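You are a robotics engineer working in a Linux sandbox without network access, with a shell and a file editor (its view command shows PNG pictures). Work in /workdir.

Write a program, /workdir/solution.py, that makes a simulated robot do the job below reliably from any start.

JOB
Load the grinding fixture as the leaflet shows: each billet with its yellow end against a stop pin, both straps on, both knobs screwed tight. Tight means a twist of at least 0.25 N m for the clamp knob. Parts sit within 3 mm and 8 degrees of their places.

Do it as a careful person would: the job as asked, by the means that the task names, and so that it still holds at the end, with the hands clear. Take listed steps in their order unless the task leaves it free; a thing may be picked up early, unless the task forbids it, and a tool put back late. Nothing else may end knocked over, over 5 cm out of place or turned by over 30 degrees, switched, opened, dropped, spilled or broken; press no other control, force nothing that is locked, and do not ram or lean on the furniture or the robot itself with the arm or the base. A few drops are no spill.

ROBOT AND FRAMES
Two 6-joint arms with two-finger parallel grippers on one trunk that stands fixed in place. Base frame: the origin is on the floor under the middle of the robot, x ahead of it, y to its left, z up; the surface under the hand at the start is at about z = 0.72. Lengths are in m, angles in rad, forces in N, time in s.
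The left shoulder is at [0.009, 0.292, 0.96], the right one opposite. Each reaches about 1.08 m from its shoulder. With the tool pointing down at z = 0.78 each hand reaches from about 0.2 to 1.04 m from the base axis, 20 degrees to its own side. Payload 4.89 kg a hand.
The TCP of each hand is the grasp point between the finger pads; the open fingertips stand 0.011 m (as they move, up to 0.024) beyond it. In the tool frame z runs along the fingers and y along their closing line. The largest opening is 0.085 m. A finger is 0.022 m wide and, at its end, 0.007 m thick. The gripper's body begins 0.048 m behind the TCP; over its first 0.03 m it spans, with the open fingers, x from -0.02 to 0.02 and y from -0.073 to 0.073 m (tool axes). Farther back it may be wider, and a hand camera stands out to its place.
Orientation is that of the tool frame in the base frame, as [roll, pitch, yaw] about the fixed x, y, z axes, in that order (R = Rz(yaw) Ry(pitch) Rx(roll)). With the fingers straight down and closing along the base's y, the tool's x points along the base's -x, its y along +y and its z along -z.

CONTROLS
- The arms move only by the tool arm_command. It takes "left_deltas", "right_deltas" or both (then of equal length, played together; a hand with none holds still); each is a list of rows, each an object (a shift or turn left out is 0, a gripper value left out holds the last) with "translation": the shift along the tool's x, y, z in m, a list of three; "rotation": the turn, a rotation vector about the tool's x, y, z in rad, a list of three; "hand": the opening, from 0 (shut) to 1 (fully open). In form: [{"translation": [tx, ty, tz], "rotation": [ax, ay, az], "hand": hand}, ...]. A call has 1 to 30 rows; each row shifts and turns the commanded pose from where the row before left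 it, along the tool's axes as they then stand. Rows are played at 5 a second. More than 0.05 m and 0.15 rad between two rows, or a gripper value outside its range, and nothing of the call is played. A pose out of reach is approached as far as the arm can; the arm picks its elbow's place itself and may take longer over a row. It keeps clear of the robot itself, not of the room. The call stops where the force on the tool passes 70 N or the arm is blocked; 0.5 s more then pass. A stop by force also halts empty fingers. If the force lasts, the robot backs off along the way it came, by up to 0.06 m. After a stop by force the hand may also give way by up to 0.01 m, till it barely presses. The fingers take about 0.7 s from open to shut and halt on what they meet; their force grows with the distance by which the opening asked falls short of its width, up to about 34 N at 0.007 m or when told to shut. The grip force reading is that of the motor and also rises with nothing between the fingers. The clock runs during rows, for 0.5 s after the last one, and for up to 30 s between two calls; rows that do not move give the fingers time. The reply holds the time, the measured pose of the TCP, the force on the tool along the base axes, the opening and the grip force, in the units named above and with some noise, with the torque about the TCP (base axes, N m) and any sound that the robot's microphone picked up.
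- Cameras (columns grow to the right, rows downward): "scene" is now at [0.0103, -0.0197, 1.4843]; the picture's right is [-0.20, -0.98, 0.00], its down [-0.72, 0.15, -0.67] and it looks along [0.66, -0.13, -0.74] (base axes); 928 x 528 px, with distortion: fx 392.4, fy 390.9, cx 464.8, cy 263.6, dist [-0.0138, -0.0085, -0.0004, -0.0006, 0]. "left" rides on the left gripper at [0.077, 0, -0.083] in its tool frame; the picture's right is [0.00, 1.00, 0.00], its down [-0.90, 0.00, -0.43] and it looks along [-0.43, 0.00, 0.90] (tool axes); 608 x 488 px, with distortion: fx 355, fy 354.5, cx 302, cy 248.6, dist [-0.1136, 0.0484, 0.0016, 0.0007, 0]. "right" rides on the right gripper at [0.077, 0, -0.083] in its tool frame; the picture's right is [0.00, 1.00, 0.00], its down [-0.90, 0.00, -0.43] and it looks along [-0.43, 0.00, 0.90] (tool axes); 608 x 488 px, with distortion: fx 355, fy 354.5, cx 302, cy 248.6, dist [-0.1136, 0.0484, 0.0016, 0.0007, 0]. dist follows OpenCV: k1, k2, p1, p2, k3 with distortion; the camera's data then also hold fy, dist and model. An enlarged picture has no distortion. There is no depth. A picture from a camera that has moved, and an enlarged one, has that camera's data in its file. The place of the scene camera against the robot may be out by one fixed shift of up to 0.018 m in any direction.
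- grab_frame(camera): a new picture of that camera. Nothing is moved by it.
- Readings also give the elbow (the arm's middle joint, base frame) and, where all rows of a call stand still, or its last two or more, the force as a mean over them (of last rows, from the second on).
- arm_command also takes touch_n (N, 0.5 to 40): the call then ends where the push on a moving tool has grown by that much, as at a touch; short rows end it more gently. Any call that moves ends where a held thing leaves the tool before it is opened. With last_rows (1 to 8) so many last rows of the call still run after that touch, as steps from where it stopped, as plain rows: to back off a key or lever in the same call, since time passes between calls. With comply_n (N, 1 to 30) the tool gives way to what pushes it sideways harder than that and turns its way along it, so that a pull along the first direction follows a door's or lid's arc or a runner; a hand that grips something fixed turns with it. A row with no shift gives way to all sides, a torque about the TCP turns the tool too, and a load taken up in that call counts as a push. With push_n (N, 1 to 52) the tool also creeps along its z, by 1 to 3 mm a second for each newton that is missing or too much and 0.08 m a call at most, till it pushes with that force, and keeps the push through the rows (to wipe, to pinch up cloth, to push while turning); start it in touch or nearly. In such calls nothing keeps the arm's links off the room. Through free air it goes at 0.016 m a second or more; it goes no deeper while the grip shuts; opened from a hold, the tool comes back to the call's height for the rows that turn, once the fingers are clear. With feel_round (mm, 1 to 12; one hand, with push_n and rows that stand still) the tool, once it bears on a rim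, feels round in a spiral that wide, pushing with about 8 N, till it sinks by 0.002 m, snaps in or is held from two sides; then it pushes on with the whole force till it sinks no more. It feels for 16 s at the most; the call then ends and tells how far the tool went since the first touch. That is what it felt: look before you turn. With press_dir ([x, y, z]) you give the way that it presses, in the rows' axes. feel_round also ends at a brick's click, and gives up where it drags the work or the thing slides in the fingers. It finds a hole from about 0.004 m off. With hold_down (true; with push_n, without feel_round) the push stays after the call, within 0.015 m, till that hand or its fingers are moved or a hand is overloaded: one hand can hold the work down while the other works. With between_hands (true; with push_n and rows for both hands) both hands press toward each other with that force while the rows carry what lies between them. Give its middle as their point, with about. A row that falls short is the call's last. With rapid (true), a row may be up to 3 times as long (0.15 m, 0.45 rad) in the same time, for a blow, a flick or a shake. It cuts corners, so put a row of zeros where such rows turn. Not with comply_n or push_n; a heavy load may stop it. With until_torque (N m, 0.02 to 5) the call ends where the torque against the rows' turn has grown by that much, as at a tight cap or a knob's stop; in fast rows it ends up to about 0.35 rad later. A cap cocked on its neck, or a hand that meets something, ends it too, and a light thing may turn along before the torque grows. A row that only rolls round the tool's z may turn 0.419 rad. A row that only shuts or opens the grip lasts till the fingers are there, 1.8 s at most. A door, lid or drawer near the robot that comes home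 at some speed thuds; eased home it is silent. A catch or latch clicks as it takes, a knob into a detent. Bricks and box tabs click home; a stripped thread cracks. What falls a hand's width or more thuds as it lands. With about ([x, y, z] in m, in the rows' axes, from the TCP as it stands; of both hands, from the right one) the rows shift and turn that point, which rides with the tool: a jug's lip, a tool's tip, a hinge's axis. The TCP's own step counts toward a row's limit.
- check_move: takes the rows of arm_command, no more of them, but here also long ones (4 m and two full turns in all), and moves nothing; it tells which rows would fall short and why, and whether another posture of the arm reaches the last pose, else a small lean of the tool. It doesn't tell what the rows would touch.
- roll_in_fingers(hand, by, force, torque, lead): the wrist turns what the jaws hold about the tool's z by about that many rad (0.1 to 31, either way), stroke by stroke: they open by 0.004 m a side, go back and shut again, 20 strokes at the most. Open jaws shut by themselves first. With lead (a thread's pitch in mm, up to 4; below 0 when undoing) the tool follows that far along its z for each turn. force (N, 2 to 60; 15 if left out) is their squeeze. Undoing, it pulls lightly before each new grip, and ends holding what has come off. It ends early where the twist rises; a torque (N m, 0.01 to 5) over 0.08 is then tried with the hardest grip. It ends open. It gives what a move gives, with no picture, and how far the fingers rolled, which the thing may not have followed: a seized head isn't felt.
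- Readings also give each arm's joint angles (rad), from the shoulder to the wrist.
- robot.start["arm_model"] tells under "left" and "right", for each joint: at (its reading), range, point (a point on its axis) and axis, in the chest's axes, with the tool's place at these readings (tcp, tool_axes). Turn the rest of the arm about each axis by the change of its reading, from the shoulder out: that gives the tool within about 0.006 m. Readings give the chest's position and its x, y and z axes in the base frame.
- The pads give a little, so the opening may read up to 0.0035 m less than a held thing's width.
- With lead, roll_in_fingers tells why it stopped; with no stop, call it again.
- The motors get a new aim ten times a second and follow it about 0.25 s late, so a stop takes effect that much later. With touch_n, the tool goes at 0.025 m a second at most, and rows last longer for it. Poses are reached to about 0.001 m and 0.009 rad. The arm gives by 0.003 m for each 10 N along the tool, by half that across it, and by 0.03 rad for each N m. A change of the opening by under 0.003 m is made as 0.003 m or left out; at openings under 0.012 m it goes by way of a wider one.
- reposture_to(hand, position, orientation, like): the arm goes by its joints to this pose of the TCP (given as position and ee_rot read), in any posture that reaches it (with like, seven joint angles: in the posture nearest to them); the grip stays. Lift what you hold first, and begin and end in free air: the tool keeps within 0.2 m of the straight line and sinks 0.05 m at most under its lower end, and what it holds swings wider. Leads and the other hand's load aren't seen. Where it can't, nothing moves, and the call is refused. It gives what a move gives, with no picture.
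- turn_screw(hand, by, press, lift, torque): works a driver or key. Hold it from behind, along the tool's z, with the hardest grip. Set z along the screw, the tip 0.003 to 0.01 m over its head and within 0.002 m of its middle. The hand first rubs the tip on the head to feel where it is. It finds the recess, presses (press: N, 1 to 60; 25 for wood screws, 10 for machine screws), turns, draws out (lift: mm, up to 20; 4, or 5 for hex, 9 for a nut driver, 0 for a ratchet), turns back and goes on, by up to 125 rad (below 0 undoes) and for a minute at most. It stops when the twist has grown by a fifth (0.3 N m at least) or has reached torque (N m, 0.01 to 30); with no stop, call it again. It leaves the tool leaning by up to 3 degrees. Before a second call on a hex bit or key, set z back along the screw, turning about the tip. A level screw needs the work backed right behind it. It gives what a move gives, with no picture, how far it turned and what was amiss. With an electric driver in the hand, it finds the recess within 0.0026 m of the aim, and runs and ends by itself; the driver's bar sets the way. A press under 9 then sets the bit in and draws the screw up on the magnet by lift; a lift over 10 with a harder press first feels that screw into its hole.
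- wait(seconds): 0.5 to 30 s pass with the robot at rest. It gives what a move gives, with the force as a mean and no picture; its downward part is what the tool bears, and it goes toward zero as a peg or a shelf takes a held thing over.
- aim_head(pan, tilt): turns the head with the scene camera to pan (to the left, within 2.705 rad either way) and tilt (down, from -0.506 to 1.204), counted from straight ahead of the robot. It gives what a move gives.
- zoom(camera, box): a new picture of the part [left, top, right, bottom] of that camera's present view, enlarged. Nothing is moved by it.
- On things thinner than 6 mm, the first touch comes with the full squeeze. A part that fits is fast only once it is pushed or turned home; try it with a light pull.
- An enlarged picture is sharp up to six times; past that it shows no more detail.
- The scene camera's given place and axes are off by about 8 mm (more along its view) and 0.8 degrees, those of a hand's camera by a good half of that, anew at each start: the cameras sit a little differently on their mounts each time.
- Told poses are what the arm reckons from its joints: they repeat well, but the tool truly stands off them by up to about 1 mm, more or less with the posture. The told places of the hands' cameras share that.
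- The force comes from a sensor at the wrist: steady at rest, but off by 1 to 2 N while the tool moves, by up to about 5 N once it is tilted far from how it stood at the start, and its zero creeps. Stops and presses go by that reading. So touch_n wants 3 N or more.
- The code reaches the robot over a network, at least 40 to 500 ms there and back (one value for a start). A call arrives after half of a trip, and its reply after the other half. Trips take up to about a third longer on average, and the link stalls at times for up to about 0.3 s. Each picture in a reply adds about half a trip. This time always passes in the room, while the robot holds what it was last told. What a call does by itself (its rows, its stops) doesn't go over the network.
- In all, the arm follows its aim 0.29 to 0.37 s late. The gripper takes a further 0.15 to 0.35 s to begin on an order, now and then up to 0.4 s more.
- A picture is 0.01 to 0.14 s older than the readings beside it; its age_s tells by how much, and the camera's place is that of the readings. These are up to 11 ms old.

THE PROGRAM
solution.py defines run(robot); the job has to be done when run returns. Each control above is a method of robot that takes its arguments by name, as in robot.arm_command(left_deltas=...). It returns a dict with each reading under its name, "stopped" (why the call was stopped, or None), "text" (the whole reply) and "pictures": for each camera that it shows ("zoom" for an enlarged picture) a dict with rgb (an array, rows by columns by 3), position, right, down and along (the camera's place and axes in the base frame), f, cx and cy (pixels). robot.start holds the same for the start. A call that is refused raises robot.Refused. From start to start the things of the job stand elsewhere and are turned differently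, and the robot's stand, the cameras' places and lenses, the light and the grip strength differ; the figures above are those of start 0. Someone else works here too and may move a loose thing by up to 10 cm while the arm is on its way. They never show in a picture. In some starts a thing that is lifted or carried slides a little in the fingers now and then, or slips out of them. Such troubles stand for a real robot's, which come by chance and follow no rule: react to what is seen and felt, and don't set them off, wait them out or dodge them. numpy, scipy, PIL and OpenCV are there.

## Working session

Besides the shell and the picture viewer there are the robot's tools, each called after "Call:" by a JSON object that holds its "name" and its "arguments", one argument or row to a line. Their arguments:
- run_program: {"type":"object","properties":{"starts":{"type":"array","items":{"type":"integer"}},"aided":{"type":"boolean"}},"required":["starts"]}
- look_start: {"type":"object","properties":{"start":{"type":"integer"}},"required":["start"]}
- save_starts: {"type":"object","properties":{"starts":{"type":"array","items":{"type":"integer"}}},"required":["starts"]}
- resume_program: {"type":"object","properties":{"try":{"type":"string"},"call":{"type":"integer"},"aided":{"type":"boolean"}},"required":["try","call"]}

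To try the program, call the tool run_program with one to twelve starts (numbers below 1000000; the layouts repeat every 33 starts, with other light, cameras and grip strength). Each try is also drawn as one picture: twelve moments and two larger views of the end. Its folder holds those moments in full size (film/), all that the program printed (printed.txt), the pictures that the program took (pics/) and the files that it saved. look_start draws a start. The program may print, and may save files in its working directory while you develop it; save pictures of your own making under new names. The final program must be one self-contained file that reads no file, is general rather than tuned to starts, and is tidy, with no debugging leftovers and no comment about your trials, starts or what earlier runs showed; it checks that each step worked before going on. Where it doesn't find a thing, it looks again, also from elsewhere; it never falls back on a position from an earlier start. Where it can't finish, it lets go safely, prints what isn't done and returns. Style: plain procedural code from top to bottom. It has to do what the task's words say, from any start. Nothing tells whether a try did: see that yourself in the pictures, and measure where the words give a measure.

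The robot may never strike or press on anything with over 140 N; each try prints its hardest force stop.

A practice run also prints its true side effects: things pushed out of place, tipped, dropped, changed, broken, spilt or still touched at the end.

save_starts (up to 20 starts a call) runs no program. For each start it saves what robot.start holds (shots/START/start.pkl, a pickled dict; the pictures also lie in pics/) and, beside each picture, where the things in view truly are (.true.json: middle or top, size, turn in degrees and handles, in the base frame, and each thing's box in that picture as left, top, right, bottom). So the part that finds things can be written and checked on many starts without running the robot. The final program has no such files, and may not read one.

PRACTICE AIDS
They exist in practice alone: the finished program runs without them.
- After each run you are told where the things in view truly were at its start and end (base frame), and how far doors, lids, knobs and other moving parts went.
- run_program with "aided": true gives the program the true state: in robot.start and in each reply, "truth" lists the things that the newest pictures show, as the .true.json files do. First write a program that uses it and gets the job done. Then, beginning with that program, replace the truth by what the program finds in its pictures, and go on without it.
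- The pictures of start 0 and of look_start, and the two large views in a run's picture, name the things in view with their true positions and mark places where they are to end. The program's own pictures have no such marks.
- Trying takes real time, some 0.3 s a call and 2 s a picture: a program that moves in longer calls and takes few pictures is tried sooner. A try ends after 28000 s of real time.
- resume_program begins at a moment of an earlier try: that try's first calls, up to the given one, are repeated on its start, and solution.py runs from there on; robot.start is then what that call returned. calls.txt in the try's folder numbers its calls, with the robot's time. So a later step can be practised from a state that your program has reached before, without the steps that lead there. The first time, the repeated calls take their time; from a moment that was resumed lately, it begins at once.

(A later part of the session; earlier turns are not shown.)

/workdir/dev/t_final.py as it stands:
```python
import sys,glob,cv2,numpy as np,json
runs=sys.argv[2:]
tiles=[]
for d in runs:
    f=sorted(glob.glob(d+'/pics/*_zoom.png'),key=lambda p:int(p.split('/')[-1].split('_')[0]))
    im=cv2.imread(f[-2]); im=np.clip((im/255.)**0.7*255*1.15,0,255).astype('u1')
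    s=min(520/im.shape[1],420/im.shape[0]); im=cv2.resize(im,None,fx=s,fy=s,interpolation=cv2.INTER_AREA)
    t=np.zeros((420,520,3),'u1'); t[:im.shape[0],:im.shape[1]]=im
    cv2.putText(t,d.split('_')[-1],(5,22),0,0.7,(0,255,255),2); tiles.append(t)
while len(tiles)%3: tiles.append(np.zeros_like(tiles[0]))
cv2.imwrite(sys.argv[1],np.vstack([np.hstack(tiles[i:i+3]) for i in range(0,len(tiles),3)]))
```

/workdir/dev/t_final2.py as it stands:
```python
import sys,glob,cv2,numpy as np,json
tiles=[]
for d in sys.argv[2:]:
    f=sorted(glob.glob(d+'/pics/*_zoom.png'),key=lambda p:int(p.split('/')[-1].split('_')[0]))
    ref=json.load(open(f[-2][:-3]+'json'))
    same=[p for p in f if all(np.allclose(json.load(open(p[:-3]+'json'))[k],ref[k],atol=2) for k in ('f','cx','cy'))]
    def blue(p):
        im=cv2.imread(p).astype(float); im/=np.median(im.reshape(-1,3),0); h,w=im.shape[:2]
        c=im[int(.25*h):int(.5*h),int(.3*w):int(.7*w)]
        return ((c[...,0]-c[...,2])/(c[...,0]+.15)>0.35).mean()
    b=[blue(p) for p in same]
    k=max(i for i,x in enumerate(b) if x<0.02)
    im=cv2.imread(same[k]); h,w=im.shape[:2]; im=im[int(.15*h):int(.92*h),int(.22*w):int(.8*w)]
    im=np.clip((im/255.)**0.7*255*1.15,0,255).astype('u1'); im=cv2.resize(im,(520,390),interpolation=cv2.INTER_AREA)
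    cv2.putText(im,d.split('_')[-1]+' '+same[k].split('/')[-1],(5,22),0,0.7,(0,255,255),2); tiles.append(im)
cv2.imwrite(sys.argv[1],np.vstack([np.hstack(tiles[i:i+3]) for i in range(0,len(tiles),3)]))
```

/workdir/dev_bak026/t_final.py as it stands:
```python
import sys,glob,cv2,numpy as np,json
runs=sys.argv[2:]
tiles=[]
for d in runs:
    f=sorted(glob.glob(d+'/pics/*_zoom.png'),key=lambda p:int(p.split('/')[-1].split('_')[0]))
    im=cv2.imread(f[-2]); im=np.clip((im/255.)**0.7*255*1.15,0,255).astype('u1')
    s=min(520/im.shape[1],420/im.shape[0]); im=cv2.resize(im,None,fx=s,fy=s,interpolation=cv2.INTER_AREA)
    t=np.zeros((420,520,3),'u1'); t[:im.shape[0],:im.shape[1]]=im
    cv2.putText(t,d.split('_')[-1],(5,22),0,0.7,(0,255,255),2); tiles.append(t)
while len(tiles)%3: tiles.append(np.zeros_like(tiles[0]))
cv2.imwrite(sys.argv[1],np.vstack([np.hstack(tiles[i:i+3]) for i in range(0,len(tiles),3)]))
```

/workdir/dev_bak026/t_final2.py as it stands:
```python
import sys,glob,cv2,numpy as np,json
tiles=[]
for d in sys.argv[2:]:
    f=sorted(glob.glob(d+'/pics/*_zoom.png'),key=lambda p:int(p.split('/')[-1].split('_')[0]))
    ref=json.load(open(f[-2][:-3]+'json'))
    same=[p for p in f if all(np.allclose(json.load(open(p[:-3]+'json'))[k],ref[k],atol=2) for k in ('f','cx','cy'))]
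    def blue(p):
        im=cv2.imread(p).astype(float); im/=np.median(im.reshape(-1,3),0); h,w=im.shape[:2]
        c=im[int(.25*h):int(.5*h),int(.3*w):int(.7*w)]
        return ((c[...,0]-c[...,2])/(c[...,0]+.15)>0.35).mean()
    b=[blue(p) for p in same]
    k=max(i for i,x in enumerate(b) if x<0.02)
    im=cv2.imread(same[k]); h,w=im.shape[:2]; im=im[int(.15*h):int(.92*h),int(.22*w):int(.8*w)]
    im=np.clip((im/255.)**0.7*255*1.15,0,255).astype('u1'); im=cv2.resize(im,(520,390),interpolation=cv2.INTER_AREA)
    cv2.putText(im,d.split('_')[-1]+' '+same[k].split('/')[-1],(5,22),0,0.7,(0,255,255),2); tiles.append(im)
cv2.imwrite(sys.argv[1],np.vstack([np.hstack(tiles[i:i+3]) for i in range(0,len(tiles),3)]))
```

Call:
{"name": "run_program", "arguments": {
  "starts": [260025,270027,280027,290028,300028,310029,320029,330030,340030,350009,360029,370002]
}}

```text
start 260025: the program ran to its end; ended at 1090 s after 294 calls; force stops 0; side effects: none; picture: runs/036_start260025/film.png
truly, at the start (base frame, m): stop pin middle [0.699, -0.181, 0.745], turned -135.0 degrees; short billet middle [0.919, 0.356, 0.736], turned -117.0 degrees; stop pin middle [0.668, -0.213, 0.745], turned -135.0 degrees; short billet middle [0.799, 0.244, 0.736], turned -166.0 degrees; stop pin middle [0.637, -0.244, 0.745], turned -135.0 degrees; short billet middle [1.07, 0.194, 0.736], turned 78.0 degrees; stop pin middle [0.606, -0.275, 0.745], turned -135.0 degrees; short billet middle [0.925, 0.174, 0.736], turned -121.0 degrees; clamp strap middle [0.597, 0.046, 0.73], turned 98.0 degrees; clamp strap middle [0.553, -0.153, 0.73], turned -134.0 degrees; clamp knob middle [0.615, -0.066, 0.733], turned -17.0 degrees; clamp knob middle [0.47, -0.048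, 0.733], turned -166.0 degrees
truly, at the end (base frame, m): stop pin middle [0.728, -0.075, 0.747], turned -109.0 degrees; short billet middle [0.745, -0.001, 0.756], turned -135.0 degrees; stop pin middle [0.867, 0.064, 0.747], turned -59.0 degrees; short billet middle [0.793, 0.047, 0.756], turned -135.0 degrees; stop pin middle [0.773, -0.03, 0.747], turned -84.0 degrees; short billet middle [0.837, 0.093, 0.756], turned -135.0 degrees; stop pin middle [0.822, 0.019, 0.747], turned -84.0 degrees; short billet middle [0.7, -0.046, 0.756], turned -135.0 degrees; clamp strap middle [0.819, 0.067, 0.777], turned -135.0 degrees; clamp strap middle [0.725, -0.027, 0.777], turned -135.0 degrees; clamp knob middle [0.819, 0.067, 0.8], turned -39.0 degrees; clamp knob middle [0.725, -0.027, 0.8], turned 150.0 degrees
Trying again: the stop pin has slid in the fingers
Trying again: a knob didn't come tight (the grip shut on nothing)
The fixture is loaded and both knobs are tight.

start 270027: the program ran to its end; ended at 1006 s after 251 calls; force stops 0; side effects: none; picture: runs/036_start270027/film.png
truly, at the start (base frame, m): stop pin middle [0.664, -0.217, 0.745], turned -135.0 degrees; short billet middle [0.835, 0.334, 0.736], turned -154.0 degrees; stop pin middle [0.633, -0.248, 0.745], turned -135.0 degrees; short billet middle [0.755, 0.122, 0.736], turned -133.0 degrees; stop pin middle [0.602, -0.279, 0.745], turned -135.0 degrees; short billet middle [0.895, 0.266, 0.736], turned -31.0 degrees; stop pin middle [0.571, -0.31, 0.745], turned -135.0 degrees; short billet middle [0.923, -0.031, 0.736], turned -123.0 degrees; clamp strap middle [0.572, -0.078, 0.73], turned -138.0 degrees; clamp strap middle [0.488, -0.17, 0.73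], turned -119.0 degrees; clamp knob middle [0.487, -0.006, 0.733], turned 165.0 degrees; clamp knob middle [0.432, -0.122, 0.733], turned -159.0 degrees
truly, at the end (base frame, m): stop pin middle [0.832, 0.029, 0.747], turned -84.0 degrees; short billet middle [0.758, 0.012, 0.756], turned -135.0 degrees; stop pin middle [0.693, -0.11, 0.747], turned -84.0 degrees; short billet middle [0.664, -0.081, 0.756], turned -135.0 degrees; stop pin middle [0.786, -0.017, 0.747], turned -84.0 degrees; short billet middle [0.71, -0.036, 0.756], turned -135.0 degrees; stop pin middle [0.738, -0.065, 0.747], turned -84.0 degrees; short billet middle [0.803, 0.057, 0.756], turned -135.0 degrees; clamp strap middle [0.691, -0.061, 0.777], turned -135.0 degrees; clamp strap middle [0.783, 0.032, 0.777], turned -135.0 degrees; clamp knob middle [0.69, -0.062, 0.8], turned 115.0 degrees; clamp knob middle [0.783, 0.031, 0.8], turned 176.0 degrees
The fixture is loaded and both knobs are tight.

start 280027: the program ran to its end; ended at 1011 s after 276 calls; force stops 0; side effects: none; picture: runs/036_start280027/film.png
truly, at the start (base frame, m): stop pin middle [0.699, -0.252, 0.745], turned -135.0 degrees; short billet middle [0.946, 0.214, 0.736], turned -118.0 degrees; stop pin middle [0.668, -0.284, 0.745], turned -135.0 degrees; short billet middle [0.791, 0.233, 0.736], turned -86.0 degrees; stop pin middle [0.637, -0.315, 0.745], turned -135.0 degrees; short billet middle [0.844, 0.15, 0.736], turned 60.0 degrees; stop pin middle [0.606, -0.346, 0.745], turned -135.0 degrees; short billet middle [1.017, 0.033, 0.736], turned -77.0 degrees; clamp strap middle [0.557, -0.172, 0.73], turned -129.0 degrees; clamp strap middle [0.595, -0.232, 0.73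], turned -131.0 degrees; clamp knob middle [0.617, -0.021, 0.733], turned 95.0 degrees; clamp knob middle [0.432, -0.141, 0.733], turned -100.0 degrees
truly, at the end (base frame, m): stop pin middle [0.728, -0.146, 0.747], turned -84.0 degrees; short billet middle [0.745, -0.071, 0.756], turned -135.0 degrees; stop pin middle [0.774, -0.1, 0.747], turned -84.0 degrees; short billet middle [0.7, -0.117, 0.756], turned -135.0 degrees; short billet middle [0.838, 0.022, 0.756], turned -135.0 degrees; stop pin middle [0.821, -0.053, 0.747], turned -44.0 degrees; short billet middle [0.792, -0.023, 0.756], turned -135.0 degrees; clamp strap middle [0.725, -0.097, 0.777], turned -135.0 degrees; clamp strap middle [0.819, -0.005, 0.777], turned -136.0 degrees; clamp knob middle [0.819, -0.004, 0.8], turned 59.0 degrees; clamp knob middle [0.725, -0.098, 0.8], turned -141.0 degrees
Trying again: the right hand didn't get where it should (stopped in row 4 (right hand): the held thing left the tool; the commanded pose is now the measured one)
The fixture is loaded and both knobs are tight.

start 290028: the program ran to its end; ended at 1121 s after 287 calls; force stops 0; side effects: none; picture: runs/036_start290028/film.png
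truly, at the start (base frame, m): stop pin middle [0.735, -0.146, 0.745], turned -135.0 degrees; short billet middle [0.975, 0.372, 0.736], turned -162.0 degrees; stop pin middle [0.704, -0.177, 0.745], turned -135.0 degrees; short billet middle [0.804, 0.295, 0.736], turned -112.0 degrees; stop pin middle [0.672, -0.209, 0.745], turned -135.0 degrees; short billet middle [0.941, 0.283, 0.736], turned 12.0 degrees; stop pin middle [0.641, -0.24, 0.745], turned -135.0 degrees; short billet middle [1.038, 0.128, 0.736], turned -102.0 degrees; clamp strap middle [0.651, 0.029, 0.73], turned -167.0 degrees; clamp strap middle [0.577, -0.117, 0.73], turned -135.0 degrees; clamp knob middle [0.561, 0.047, 0.733], turned -131.0 degrees; clamp knob middle [0.521, -0.028, 0.733], turned 133.0 degrees
truly, at the end (base frame, m): stop pin middle [0.809, 0.005, 0.747], turned -109.0 degrees; short billet middle [0.828, 0.083, 0.756], turned -135.0 degrees; stop pin middle [0.903, 0.099, 0.747], turned -135.0 degrees; short billet middle [0.78, 0.035, 0.756], turned -135.0 degrees; stop pin middle [0.857, 0.054, 0.747], turned -135.0 degrees; short billet middle [0.734, -0.011, 0.756], turned -135.0 degrees; stop pin middle [0.763, -0.04, 0.747], turned -84.0 degrees; short billet middle [0.874, 0.128, 0.756], turned -135.0 degrees; clamp strap middle [0.761, 0.009, 0.777], turned -135.0 degrees; clamp strap middle [0.853, 0.102, 0.777], turned -135.0 degrees; clamp knob middle [0.854, 0.102, 0.8], turned -168.0 degrees; clamp knob middle [0.761, 0.008, 0.8], turned 116.0 degrees
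Trying again: the left hand didn't get where it should (stopped in row 27 (left hand): the held thing left the tool; the commanded pose is now the measured one)
The fixture is loaded and both knobs are tight.

start 300028: the program ran to its end; ended at 1040 s after 314 calls; force stops 0; side effects: none; picture: runs/036_start300028/film.png
truly, at the start (base frame, m): stop pin middle [0.699, -0.252, 0.745], turned -135.0 degrees; short billet middle [0.909, 0.258, 0.736], turned -105.0 degrees; stop pin middle [0.668, -0.283, 0.745], turned -135.0 degrees; short billet middle [0.861, 0.127, 0.736], turned -36.0 degrees; stop pin middle [0.637, -0.314, 0.745], turned -135.0 degrees; short billet middle [1.035, 0.18, 0.736], turned -129.0 degrees; stop pin middle [0.606, -0.346, 0.745], turned -135.0 degrees; short billet middle [0.983, 0.0, 0.736], turned -128.0 degrees; clamp strap middle [0.544, -0.205, 0.73], turned -140.0 degrees; clamp strap middle [0.539, -0.131, 0.73], turned -133.0 degrees; clamp knob middle [0.642, -0.034, 0.733], turned -158.0 degrees; clamp knob middle [0.444, -0.166, 0.733], turned -22.0 degrees
truly, at the end (base frame, m): stop pin middle [0.729, -0.145, 0.747], turned -84.0 degrees; short billet middle [0.7, -0.116, 0.756], turned -135.0 degrees; stop pin middle [0.867, -0.007, 0.747], turned -83.0 degrees; short billet middle [0.838, 0.022, 0.756], turned -135.0 degrees; stop pin middle [0.774, -0.1, 0.747], turned -84.0 degrees; short billet middle [0.745, -0.071, 0.756], turned -135.0 degrees; stop pin middle [0.821, -0.052, 0.747], turned -44.0 degrees; short billet middle [0.793, -0.023, 0.756], turned -135.0 degrees; clamp strap middle [0.82, -0.003, 0.777], turned -135.0 degrees; clamp strap middle [0.726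, -0.096, 0.777], turned -135.0 degrees; clamp knob middle [0.726, -0.097, 0.8], turned 157.0 degrees; clamp knob middle [0.819, -0.004, 0.8], turned -69.0 degrees
Trying again: the right hand didn't get where it should (stopped in row 21 (right hand): the held thing left the tool; the commanded pose is now the measured one)
Trying again: the left hand didn't get where it should (stopped in row 24 (left hand): the held thing left the tool; the commanded pose is now the measured one)
Trying again: the strap isn't in the fingers
The fixture is loaded and both knobs are tight.

start 310029: the program ran to its end; ended at 1005 s after 278 calls; force stops 0; side effects: none; picture: runs/036_start310029/film.png
truly, at the start (base frame, m): stop pin middle [0.735, -0.146, 0.745], turned -135.0 degrees; short billet middle [0.977, 0.339, 0.736], turned 96.0 degrees; stop pin middle [0.704, -0.177, 0.745], turned -135.0 degrees; short billet middle [0.868, 0.322, 0.736], turned 21.0 degrees; stop pin middle [0.673, -0.208, 0.745], turned -135.0 degrees; short billet middle [1.078, 0.232, 0.736], turned 63.0 degrees; stop pin middle [0.641, -0.239, 0.745], turned -135.0 degrees; short billet middle [0.964, 0.242, 0.736], turned -130.0 degrees; clamp strap middle [0.561, -0.089, 0.73], turned -131.0 degrees; clamp strap middle [0.659, -0.125, 0.73], turned -124.0 degrees; clamp knob middle [0.681, 0.067, 0.733], turned 60.0 degrees; clamp knob middle [0.566, 0.004, 0.733], turned -144.0 degrees
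truly, at the end (base frame, m): short billet middle [0.78, 0.035, 0.756], turned -135.0 degrees; stop pin middle [0.857, 0.054, 0.747], turned -58.0 degrees; short billet middle [0.735, -0.011, 0.756], turned -135.0 degrees; short billet middle [0.874, 0.129, 0.756], turned -135.0 degrees; stop pin middle [0.764, -0.039, 0.747], turned -84.0 degrees; short billet middle [0.828, 0.083, 0.756], turned -136.0 degrees; clamp strap middle [0.759, 0.009, 0.777], turned -135.0 degrees; clamp strap middle [0.854, 0.101, 0.777], turned -136.0 degrees; clamp knob middle [0.854, 0.102, 0.8], turned 24.0 degrees; clamp knob middle [0.761, 0.009, 0.8], turned -161.0 degrees
The fixture is loaded and both knobs are tight.

start 320029: the program ran to its end; ended at 1064 s after 290 calls; force stops 0; side effects: none; picture: runs/036_start320029/film.png
truly, at the start (base frame, m): stop pin middle [0.699, -0.111, 0.745], turned -135.0 degrees; short billet middle [0.919, 0.44, 0.736], turned -50.0 degrees; stop pin middle [0.668, -0.142, 0.745], turned -135.0 degrees; short billet middle [0.873, 0.282, 0.736], turned -101.0 degrees; stop pin middle [0.637, -0.173, 0.745], turned -135.0 degrees; short billet middle [1.014, 0.139, 0.736], turned 53.0 degrees; stop pin middle [0.588, -0.255, 0.741], turned -59.0 degrees; short billet middle [0.938, 0.064, 0.736], turned -134.0 degrees; clamp strap middle [0.581, -0.015, 0.73], turned 59.0 degrees; clamp strap middle [0.574, -0.118, 0.73], turned -121.0 degrees; clamp knob middle [0.667, 0.206, 0.733], turned 85.0 degrees; clamp knob middle [0.512, -0.074, 0.733], turned 65.0 degrees
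truly, at the end (base frame, m): stop pin middle [0.774, 0.041, 0.747], turned -110.0 degrees; short billet middle [0.699, 0.024, 0.756], turned -134.0 degrees; stop pin middle [0.729, -0.004, 0.747], turned -109.0 degrees; short billet middle [0.793, 0.118, 0.756], turned -134.0 degrees; stop pin middle [0.867, 0.135, 0.747], turned -58.0 degrees; short billet middle [0.745, 0.07, 0.756], turned -135.0 degrees; stop pin middle [0.822, 0.089, 0.747], turned -109.0 degrees; short billet middle [0.838, 0.163, 0.756], turned -135.0 degrees; clamp strap middle [0.726, 0.045, 0.777], turned 45.0 degrees; clamp strap middle [0.819, 0.138, 0.777], turned 45.0 degrees; clamp knob middle [0.819, 0.137, 0.8], turned 37.0 degrees; clamp knob middle [0.726, 0.044, 0.8], turned 54.0 degrees
Trying again: the billet has slid in the fingers
The fixture is loaded and both knobs are tight.

start 330030: the program ran to its end; ended at 934 s after 275 calls; force stops 0; side effects: none; picture: runs/036_start330030/film.png
truly, at the start (base frame, m): stop pin middle [0.699, -0.111, 0.745], turned -135.0 degrees; short billet middle [0.985, 0.36, 0.736], turned -39.0 degrees; stop pin middle [0.668, -0.142, 0.745], turned -135.0 degrees; short billet middle [0.792, 0.308, 0.736], turned -151.0 degrees; stop pin middle [0.637, -0.173, 0.745], turned -135.0 degrees; short billet middle [1.021, 0.27, 0.736], turned 43.0 degrees; stop pin middle [0.545, -0.263, 0.741], turned 112.0 degrees; short billet middle [0.998, 0.149, 0.736], turned -165.0 degrees; clamp strap middle [0.546, 0.023, 0.73], turned -134.0 degrees; clamp strap middle [0.544, -0.067, 0.73], turned -135.0 degrees; clamp knob middle [0.69, 0.127, 0.733], turned -168.0 degrees; clamp knob middle [0.449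, -0.036, 0.733], turned 54.0 degrees; leaflet middle [0.883, -0.191, 0.853], turned -137.0 degrees
truly, at the end (base frame, m): stop pin middle [0.774, 0.041, 0.747], turned -109.0 degrees; short billet middle [0.838, 0.163, 0.756], turned -135.0 degrees; stop pin middle [0.728, -0.005, 0.747], turned -109.0 degrees; short billet middle [0.793, 0.118, 0.756], turned -135.0 degrees; stop pin middle [0.822, 0.089, 0.747], turned -58.0 degrees; short billet middle [0.699, 0.024, 0.756], turned -135.0 degrees; short billet middle [0.745, 0.07, 0.756], turned -135.0 degrees; clamp strap middle [0.726, 0.043, 0.777], turned -135.0 degrees; clamp strap middle [0.82, 0.138, 0.777], turned -135.0 degrees; clamp knob middle [0.725, 0.044, 0.8], turned 169.0 degrees; clamp knob middle [0.819, 0.137, 0.8], turned 40.0 degrees
The fixture is loaded and both knobs are tight.

start 340030: the program ran to its end; ended at 1007 s after 266 calls; force stops 0; side effects: none; picture: runs/036_start340030/film.png
truly, at the start (base frame, m): stop pin middle [0.664, -0.076, 0.745], turned -135.0 degrees; short billet middle [0.906, 0.424, 0.736], turned -21.0 degrees; stop pin middle [0.633, -0.107, 0.745], turned -135.0 degrees; short billet middle [0.817, 0.314, 0.736], turned -138.0 degrees; stop pin middle [0.602, -0.138, 0.745], turned -135.0 degrees; short billet middle [0.965, 0.186, 0.736], turned 67.0 degrees; stop pin middle [0.571, -0.169, 0.745], turned -135.0 degrees; short billet middle [0.931, 0.305, 0.736], turned 149.0 degrees; clamp strap middle [0.467, 0.001, 0.73], turned -166.0 degrees; clamp strap middle [0.584, -0.031, 0.73], turned -140.0 degrees; clamp knob middle [0.643, 0.177, 0.733], turned 179.0 degrees; clamp knob middle [0.356, -0.033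, 0.733], turned -67.0 degrees; leaflet middle [0.925, -0.119, 0.853], turned -131.0 degrees
truly, at the end (base frame, m): stop pin middle [0.787, 0.125, 0.747], turned 172.0 degrees; short billet middle [0.758, 0.154, 0.756], turned -135.0 degrees; stop pin middle [0.693, 0.031, 0.747], turned -109.0 degrees; short billet middle [0.664, 0.06, 0.756], turned -135.0 degrees; stop pin middle [0.738, 0.076, 0.747], turned -109.0 degrees; short billet middle [0.802, 0.199, 0.756], turned -134.0 degrees; stop pin middle [0.832, 0.17, 0.747], turned -45.0 degrees; short billet middle [0.709, 0.105, 0.756], turned -134.0 degrees; clamp strap middle [0.783, 0.173, 0.777], turned -135.0 degrees; clamp strap middle [0.691, 0.08, 0.777], turned -134.0 degrees; clamp knob middle [0.783, 0.173, 0.8], turned 141.0 degrees; clamp knob middle [0.69, 0.079, 0.8], turned -117.0 degrees
The fixture is loaded and both knobs are tight.

start 350009: the program ran to its end; ended at 1074 s after 290 calls; force stops 0; side effects: none; picture: runs/036_start350009/film.png
truly, at the start (base frame, m): stop pin middle [0.735, -0.076, 0.745], turned -135.0 degrees; short billet middle [1.008, 0.422, 0.736], turned -113.0 degrees; stop pin middle [0.704, -0.107, 0.745], turned -135.0 degrees; short billet middle [0.758, 0.316, 0.736], turned 156.0 degrees; stop pin middle [0.672, -0.138, 0.745], turned -135.0 degrees; short billet middle [1.087, 0.293, 0.736], turned 23.0 degrees; stop pin middle [0.641, -0.169, 0.745], turned -135.0 degrees; short billet middle [0.945, 0.32, 0.736], turned -157.0 degrees; clamp strap middle [0.629, 0.055, 0.73], turned -99.0 degrees; clamp strap middle [0.653, -0.039, 0.73], turned -148.0 degrees; clamp knob middle [0.658, 0.199, 0.733],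 turned 11.0 degrees; clamp knob middle [0.581, 0.13, 0.733], turned -147.0 degrees
truly, at the end (base frame, m): stop pin middle [0.809, 0.076, 0.747], turned -109.0 degrees; short billet middle [0.828, 0.153, 0.756], turned -135.0 degrees; stop pin middle [0.902, 0.17, 0.747], turned -109.0 degrees; short billet middle [0.78, 0.105, 0.756], turned -135.0 degrees; stop pin middle [0.764, 0.031, 0.747], turned -109.0 degrees; short billet middle [0.874, 0.199, 0.756], turned -135.0 degrees; stop pin middle [0.857, 0.124, 0.747], turned -84.0 degrees; short billet middle [0.735, 0.06, 0.756], turned -135.0 degrees; clamp strap middle [0.855, 0.173, 0.777], turned 45.0 degrees; clamp strap middle [0.762, 0.079, 0.777], turned -135.0 degrees; clamp knob middle [0.761, 0.079, 0.8], turned -38.0 degrees; clamp knob middle [0.854, 0.173, 0.8], turned 172.0 degrees
Trying again: the billet isn't in the fingers
The fixture is loaded and both knobs are tight.

start 360029: the program ran to its end; ended at 970 s after 277 calls; force stops 0; side effects: none; picture: runs/036_start360029/film.png
truly, at the start (base frame, m): stop pin middle [0.77, -0.181, 0.745], turned -135.0 degrees; short billet middle [0.856, 0.295, 0.736], turned -140.0 degrees; stop pin middle [0.739, -0.213, 0.745], turned -135.0 degrees; short billet middle [0.905, 0.19, 0.736], turned -112.0 degrees; stop pin middle [0.708, -0.244, 0.745], turned -135.0 degrees; short billet middle [1.038, 0.317, 0.736], turned 71.0 degrees; stop pin middle [0.634, -0.224, 0.741], turned -132.0 degrees; short billet middle [1.035, 0.029, 0.736], turned -112.0 degrees; clamp strap middle [0.631, -0.09, 0.73], turned -146.0 degrees; clamp strap middle [0.677, -0.142, 0.73], turned -133.0 degrees; clamp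 knob middle [0.627, 0.015, 0.733], turned -26.0 degrees; clamp knob middle [0.56, -0.224, 0.733], turned 111.0 degrees
truly, at the end (base frame, m): stop pin middle [0.937, 0.064, 0.747], turned -84.0 degrees; short billet middle [0.816, 0.0, 0.756], turned -135.0 degrees; stop pin middle [0.893, 0.019, 0.747], turned -109.0 degrees; short billet middle [0.77, -0.046, 0.756], turned -135.0 degrees; stop pin middle [0.844, -0.03, 0.747], turned -84.0 degrees; short billet middle [0.863, 0.047, 0.756], turned -135.0 degrees; stop pin middle [0.799, -0.075, 0.747], turned -84.0 degrees; short billet middle [0.909, 0.093, 0.756], turned -135.0 degrees; clamp strap middle [0.797, -0.026, 0.777], turned -135.0 degrees; clamp strap middle [0.89, 0.068, 0.777], turned -134.0 degrees; clamp knob middle [0.89, 0.067, 0.8], turned -41.0 degrees; clamp knob middle [0.796, -0.027, 0.8], turned 81.0 degrees
The fixture is loaded and both knobs are tight.

start 370002: the program ran to its end; ended at 1078 s after 295 calls; force stops 0; side effects: none; picture: runs/036_start370002/film.png
truly, at the start (base frame, m): stop pin middle [0.817, -0.181, 0.726], turned 11.0 degrees; short billet middle [0.951, 0.322, 0.736], turned -128.0 degrees; stop pin middle [0.674, -0.243, 0.741], turned 99.0 degrees; short billet middle [0.812, 0.146, 0.736], turned -134.0 degrees; stop pin middle [0.672, -0.279, 0.745], turned -135.0 degrees; short billet middle [1.047, 0.252, 0.736], turned 73.0 degrees; stop pin middle [0.724, -0.348, 0.741], turned -59.0 degrees; short billet middle [1.041, 0.129, 0.736], turned -127.0 degrees; clamp strap middle [0.627, -0.026, 0.73], turned -125.0 degrees; clamp strap middle [0.596, -0.198, 0.73], turned -162.0 degrees; clamp knob middle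 [0.565, 0.011, 0.733], turned -41.0 degrees; clamp knob middle [0.468, -0.17, 0.733], turned -56.0 degrees
truly, at the end (base frame, m): stop pin middle [0.902, 0.028, 0.747], turned 91.0 degrees; short billet middle [0.874, 0.058, 0.756], turned -135.0 degrees; stop pin middle [0.764, -0.111, 0.747], turned 97.0 degrees; short billet middle [0.828, 0.012, 0.756], turned -135.0 degrees; stop pin middle [0.857, -0.017, 0.747], turned -83.0 degrees; short billet middle [0.78, -0.036, 0.756], turned -135.0 degrees; short billet middle [0.735, -0.082, 0.756], turned -134.0 degrees; clamp strap middle [0.854, 0.03, 0.777], turned -134.0 degrees; clamp strap middle [0.761, -0.062, 0.777], turned -135.0 degrees; clamp knob middle [0.854, 0.031, 0.8], turned -65.0 degrees; clamp knob middle [0.761, -0.062, 0.8], turned -98.0 degrees
The fixture is loaded and both knobs are tight.
```

```bash
cd /workdir && python dev/t_final.py dev/fin_a.png runs/036_* && python dev/t_final2.py dev/fin_b.png runs/036_* && python - <<'EOF'
import cv2,numpy as np
a=cv2.imread('dev/fin_a.png'); a=np.vstack([a[k*420:k*420+295] for k in range(4)])
b=cv2.imread('dev/fin_b.png')
cv2.imwrite('dev/fin_a.png',cv2.resize(a,None,fx=0.8,fy=0.8,interpolation=cv2.INTER_AREA)); cv2.imwrite('dev/fin_b.png',cv2.resize(b,None,fx=0.75,fy=0.75,interpolation=cv2.INTER_AREA))
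EOF
tail -52 runs/036_start260025/calls.txt | grep -v arm_command | awk '{printf "%s; ", $0}'; echo; N=$(ls runs/036_start260025/pics | grep zoom.png | sed 's/_zoom.png//' | sort -n | tail -16 | tr '\n' ' '); echo $N; cmp solution.py dev/sol_clean_v4.txt && echo same
```

```text
243 630.7 s zoom; 248 644.9 s zoom; 254 722.8 s roll_in_fingers; 255 790.2 s roll_in_fingers; 256 828.0 s roll_in_fingers; 260 835.9 s zoom; 261 837.3 s zoom; 263 843.0 s zoom; 268 856.1 s zoom; 275 941.5 s roll_in_fingers; 276 1008.3 s roll_in_fingers; 277 1038.2 s roll_in_fingers; 281 1045.9 s zoom; 282 1047.0 s zoom; 284 1052.9 s zoom; 286 1057.2 s zoom; 289 1081.3 s roll_in_fingers; 293 1089.1 s zoom; 294 1090.1 s zoom; 
275 276 277 278 281 286 301 302 304 309 324 325 327 329 337 338
same
```

View /workdir/dev/fin_a.png

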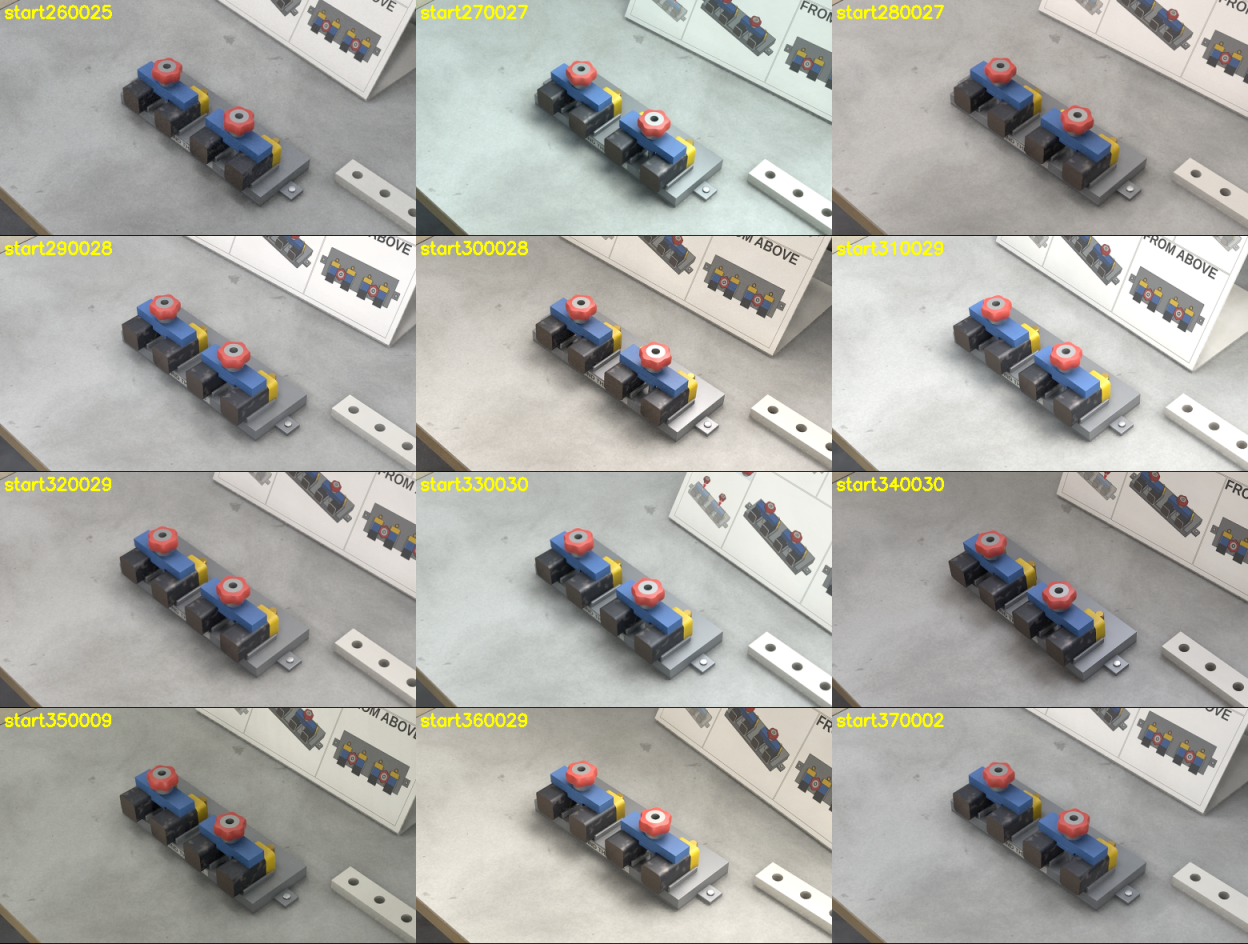

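View /workdir/dev/fin_b.png

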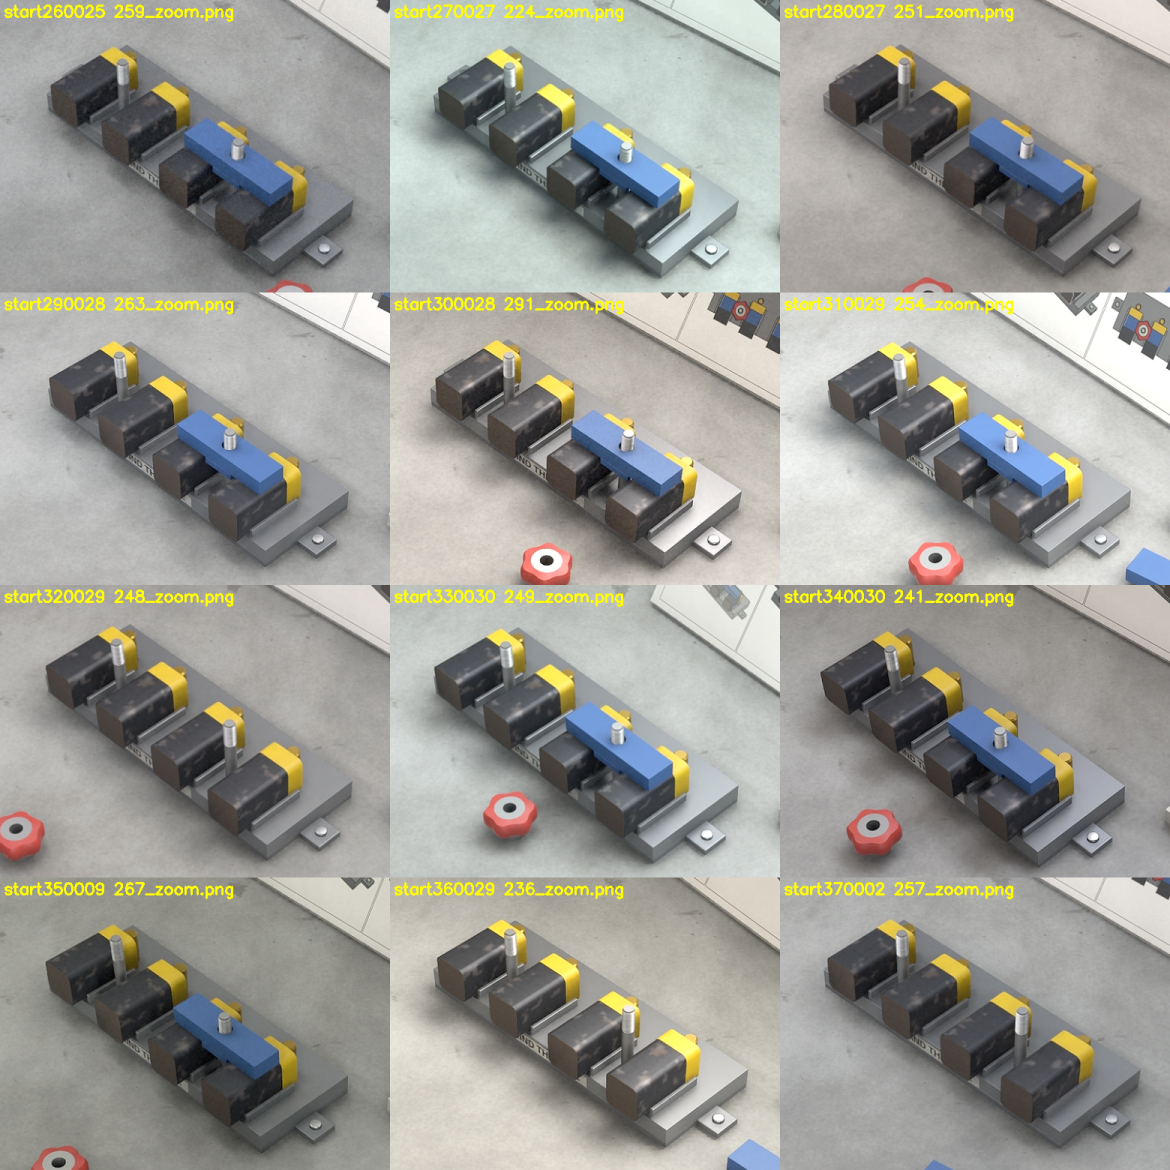

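```bash
cd /workdir && python dev/t_final.py dev/fin_c.png runs/032_* && python - <<'EOF'
import cv2,numpy as np
a=cv2.imread('dev/fin_c.png'); a=np.vstack([a[k*420:k*420+295] for k in range(4)])
cv2.imwrite('dev/fin_c.png',cv2.resize(a,None,fx=0.75,fy=0.75,interpolation=cv2.INTER_AREA))
EOF
cmp solution.py runs/036_start370002/solution.py && echo "solution.py is the file that ran"; grep -c -i "truth\|pickle\|debug\|open(" solution.py; python -m pyflakes solution.py 2>&1 | head -3
```

```text
solution.py is the file that ran
0
python3.13: No module named pyflakes
```

View /workdir/dev/fin_c.png

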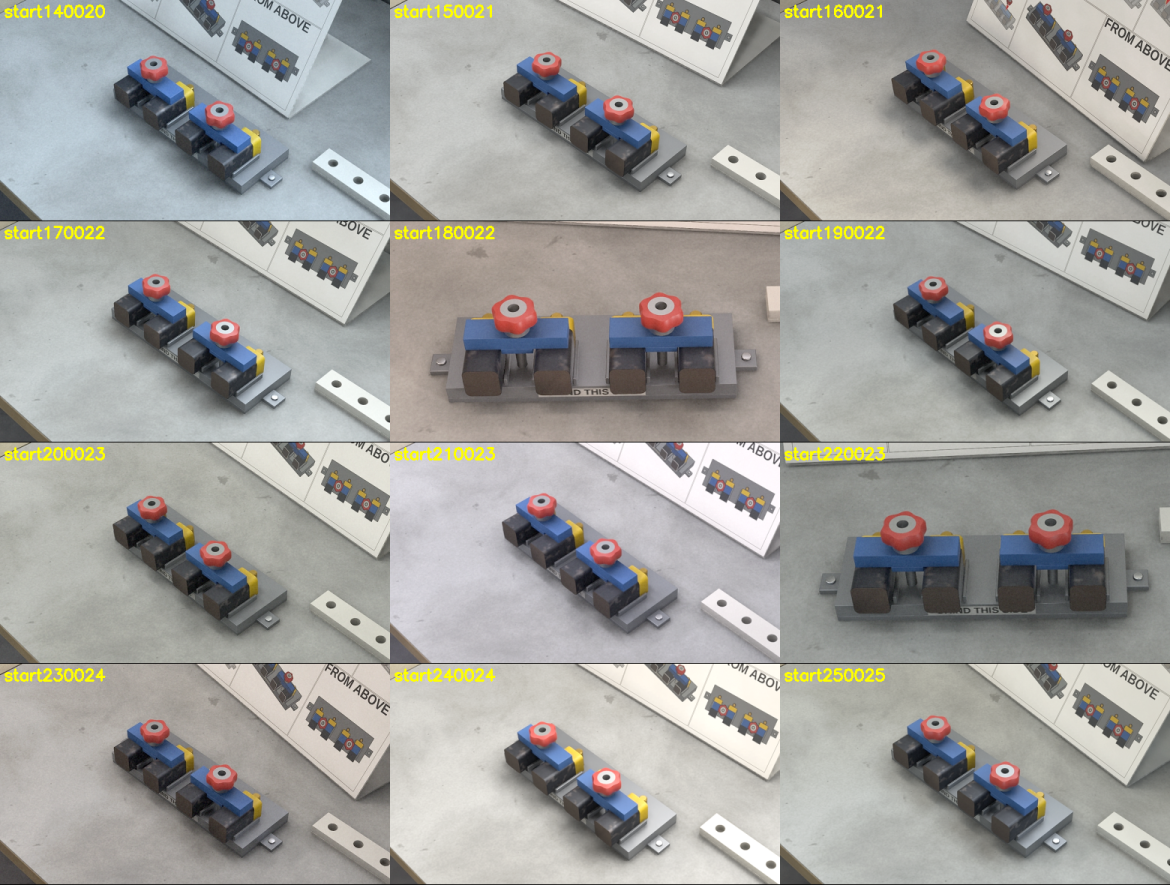

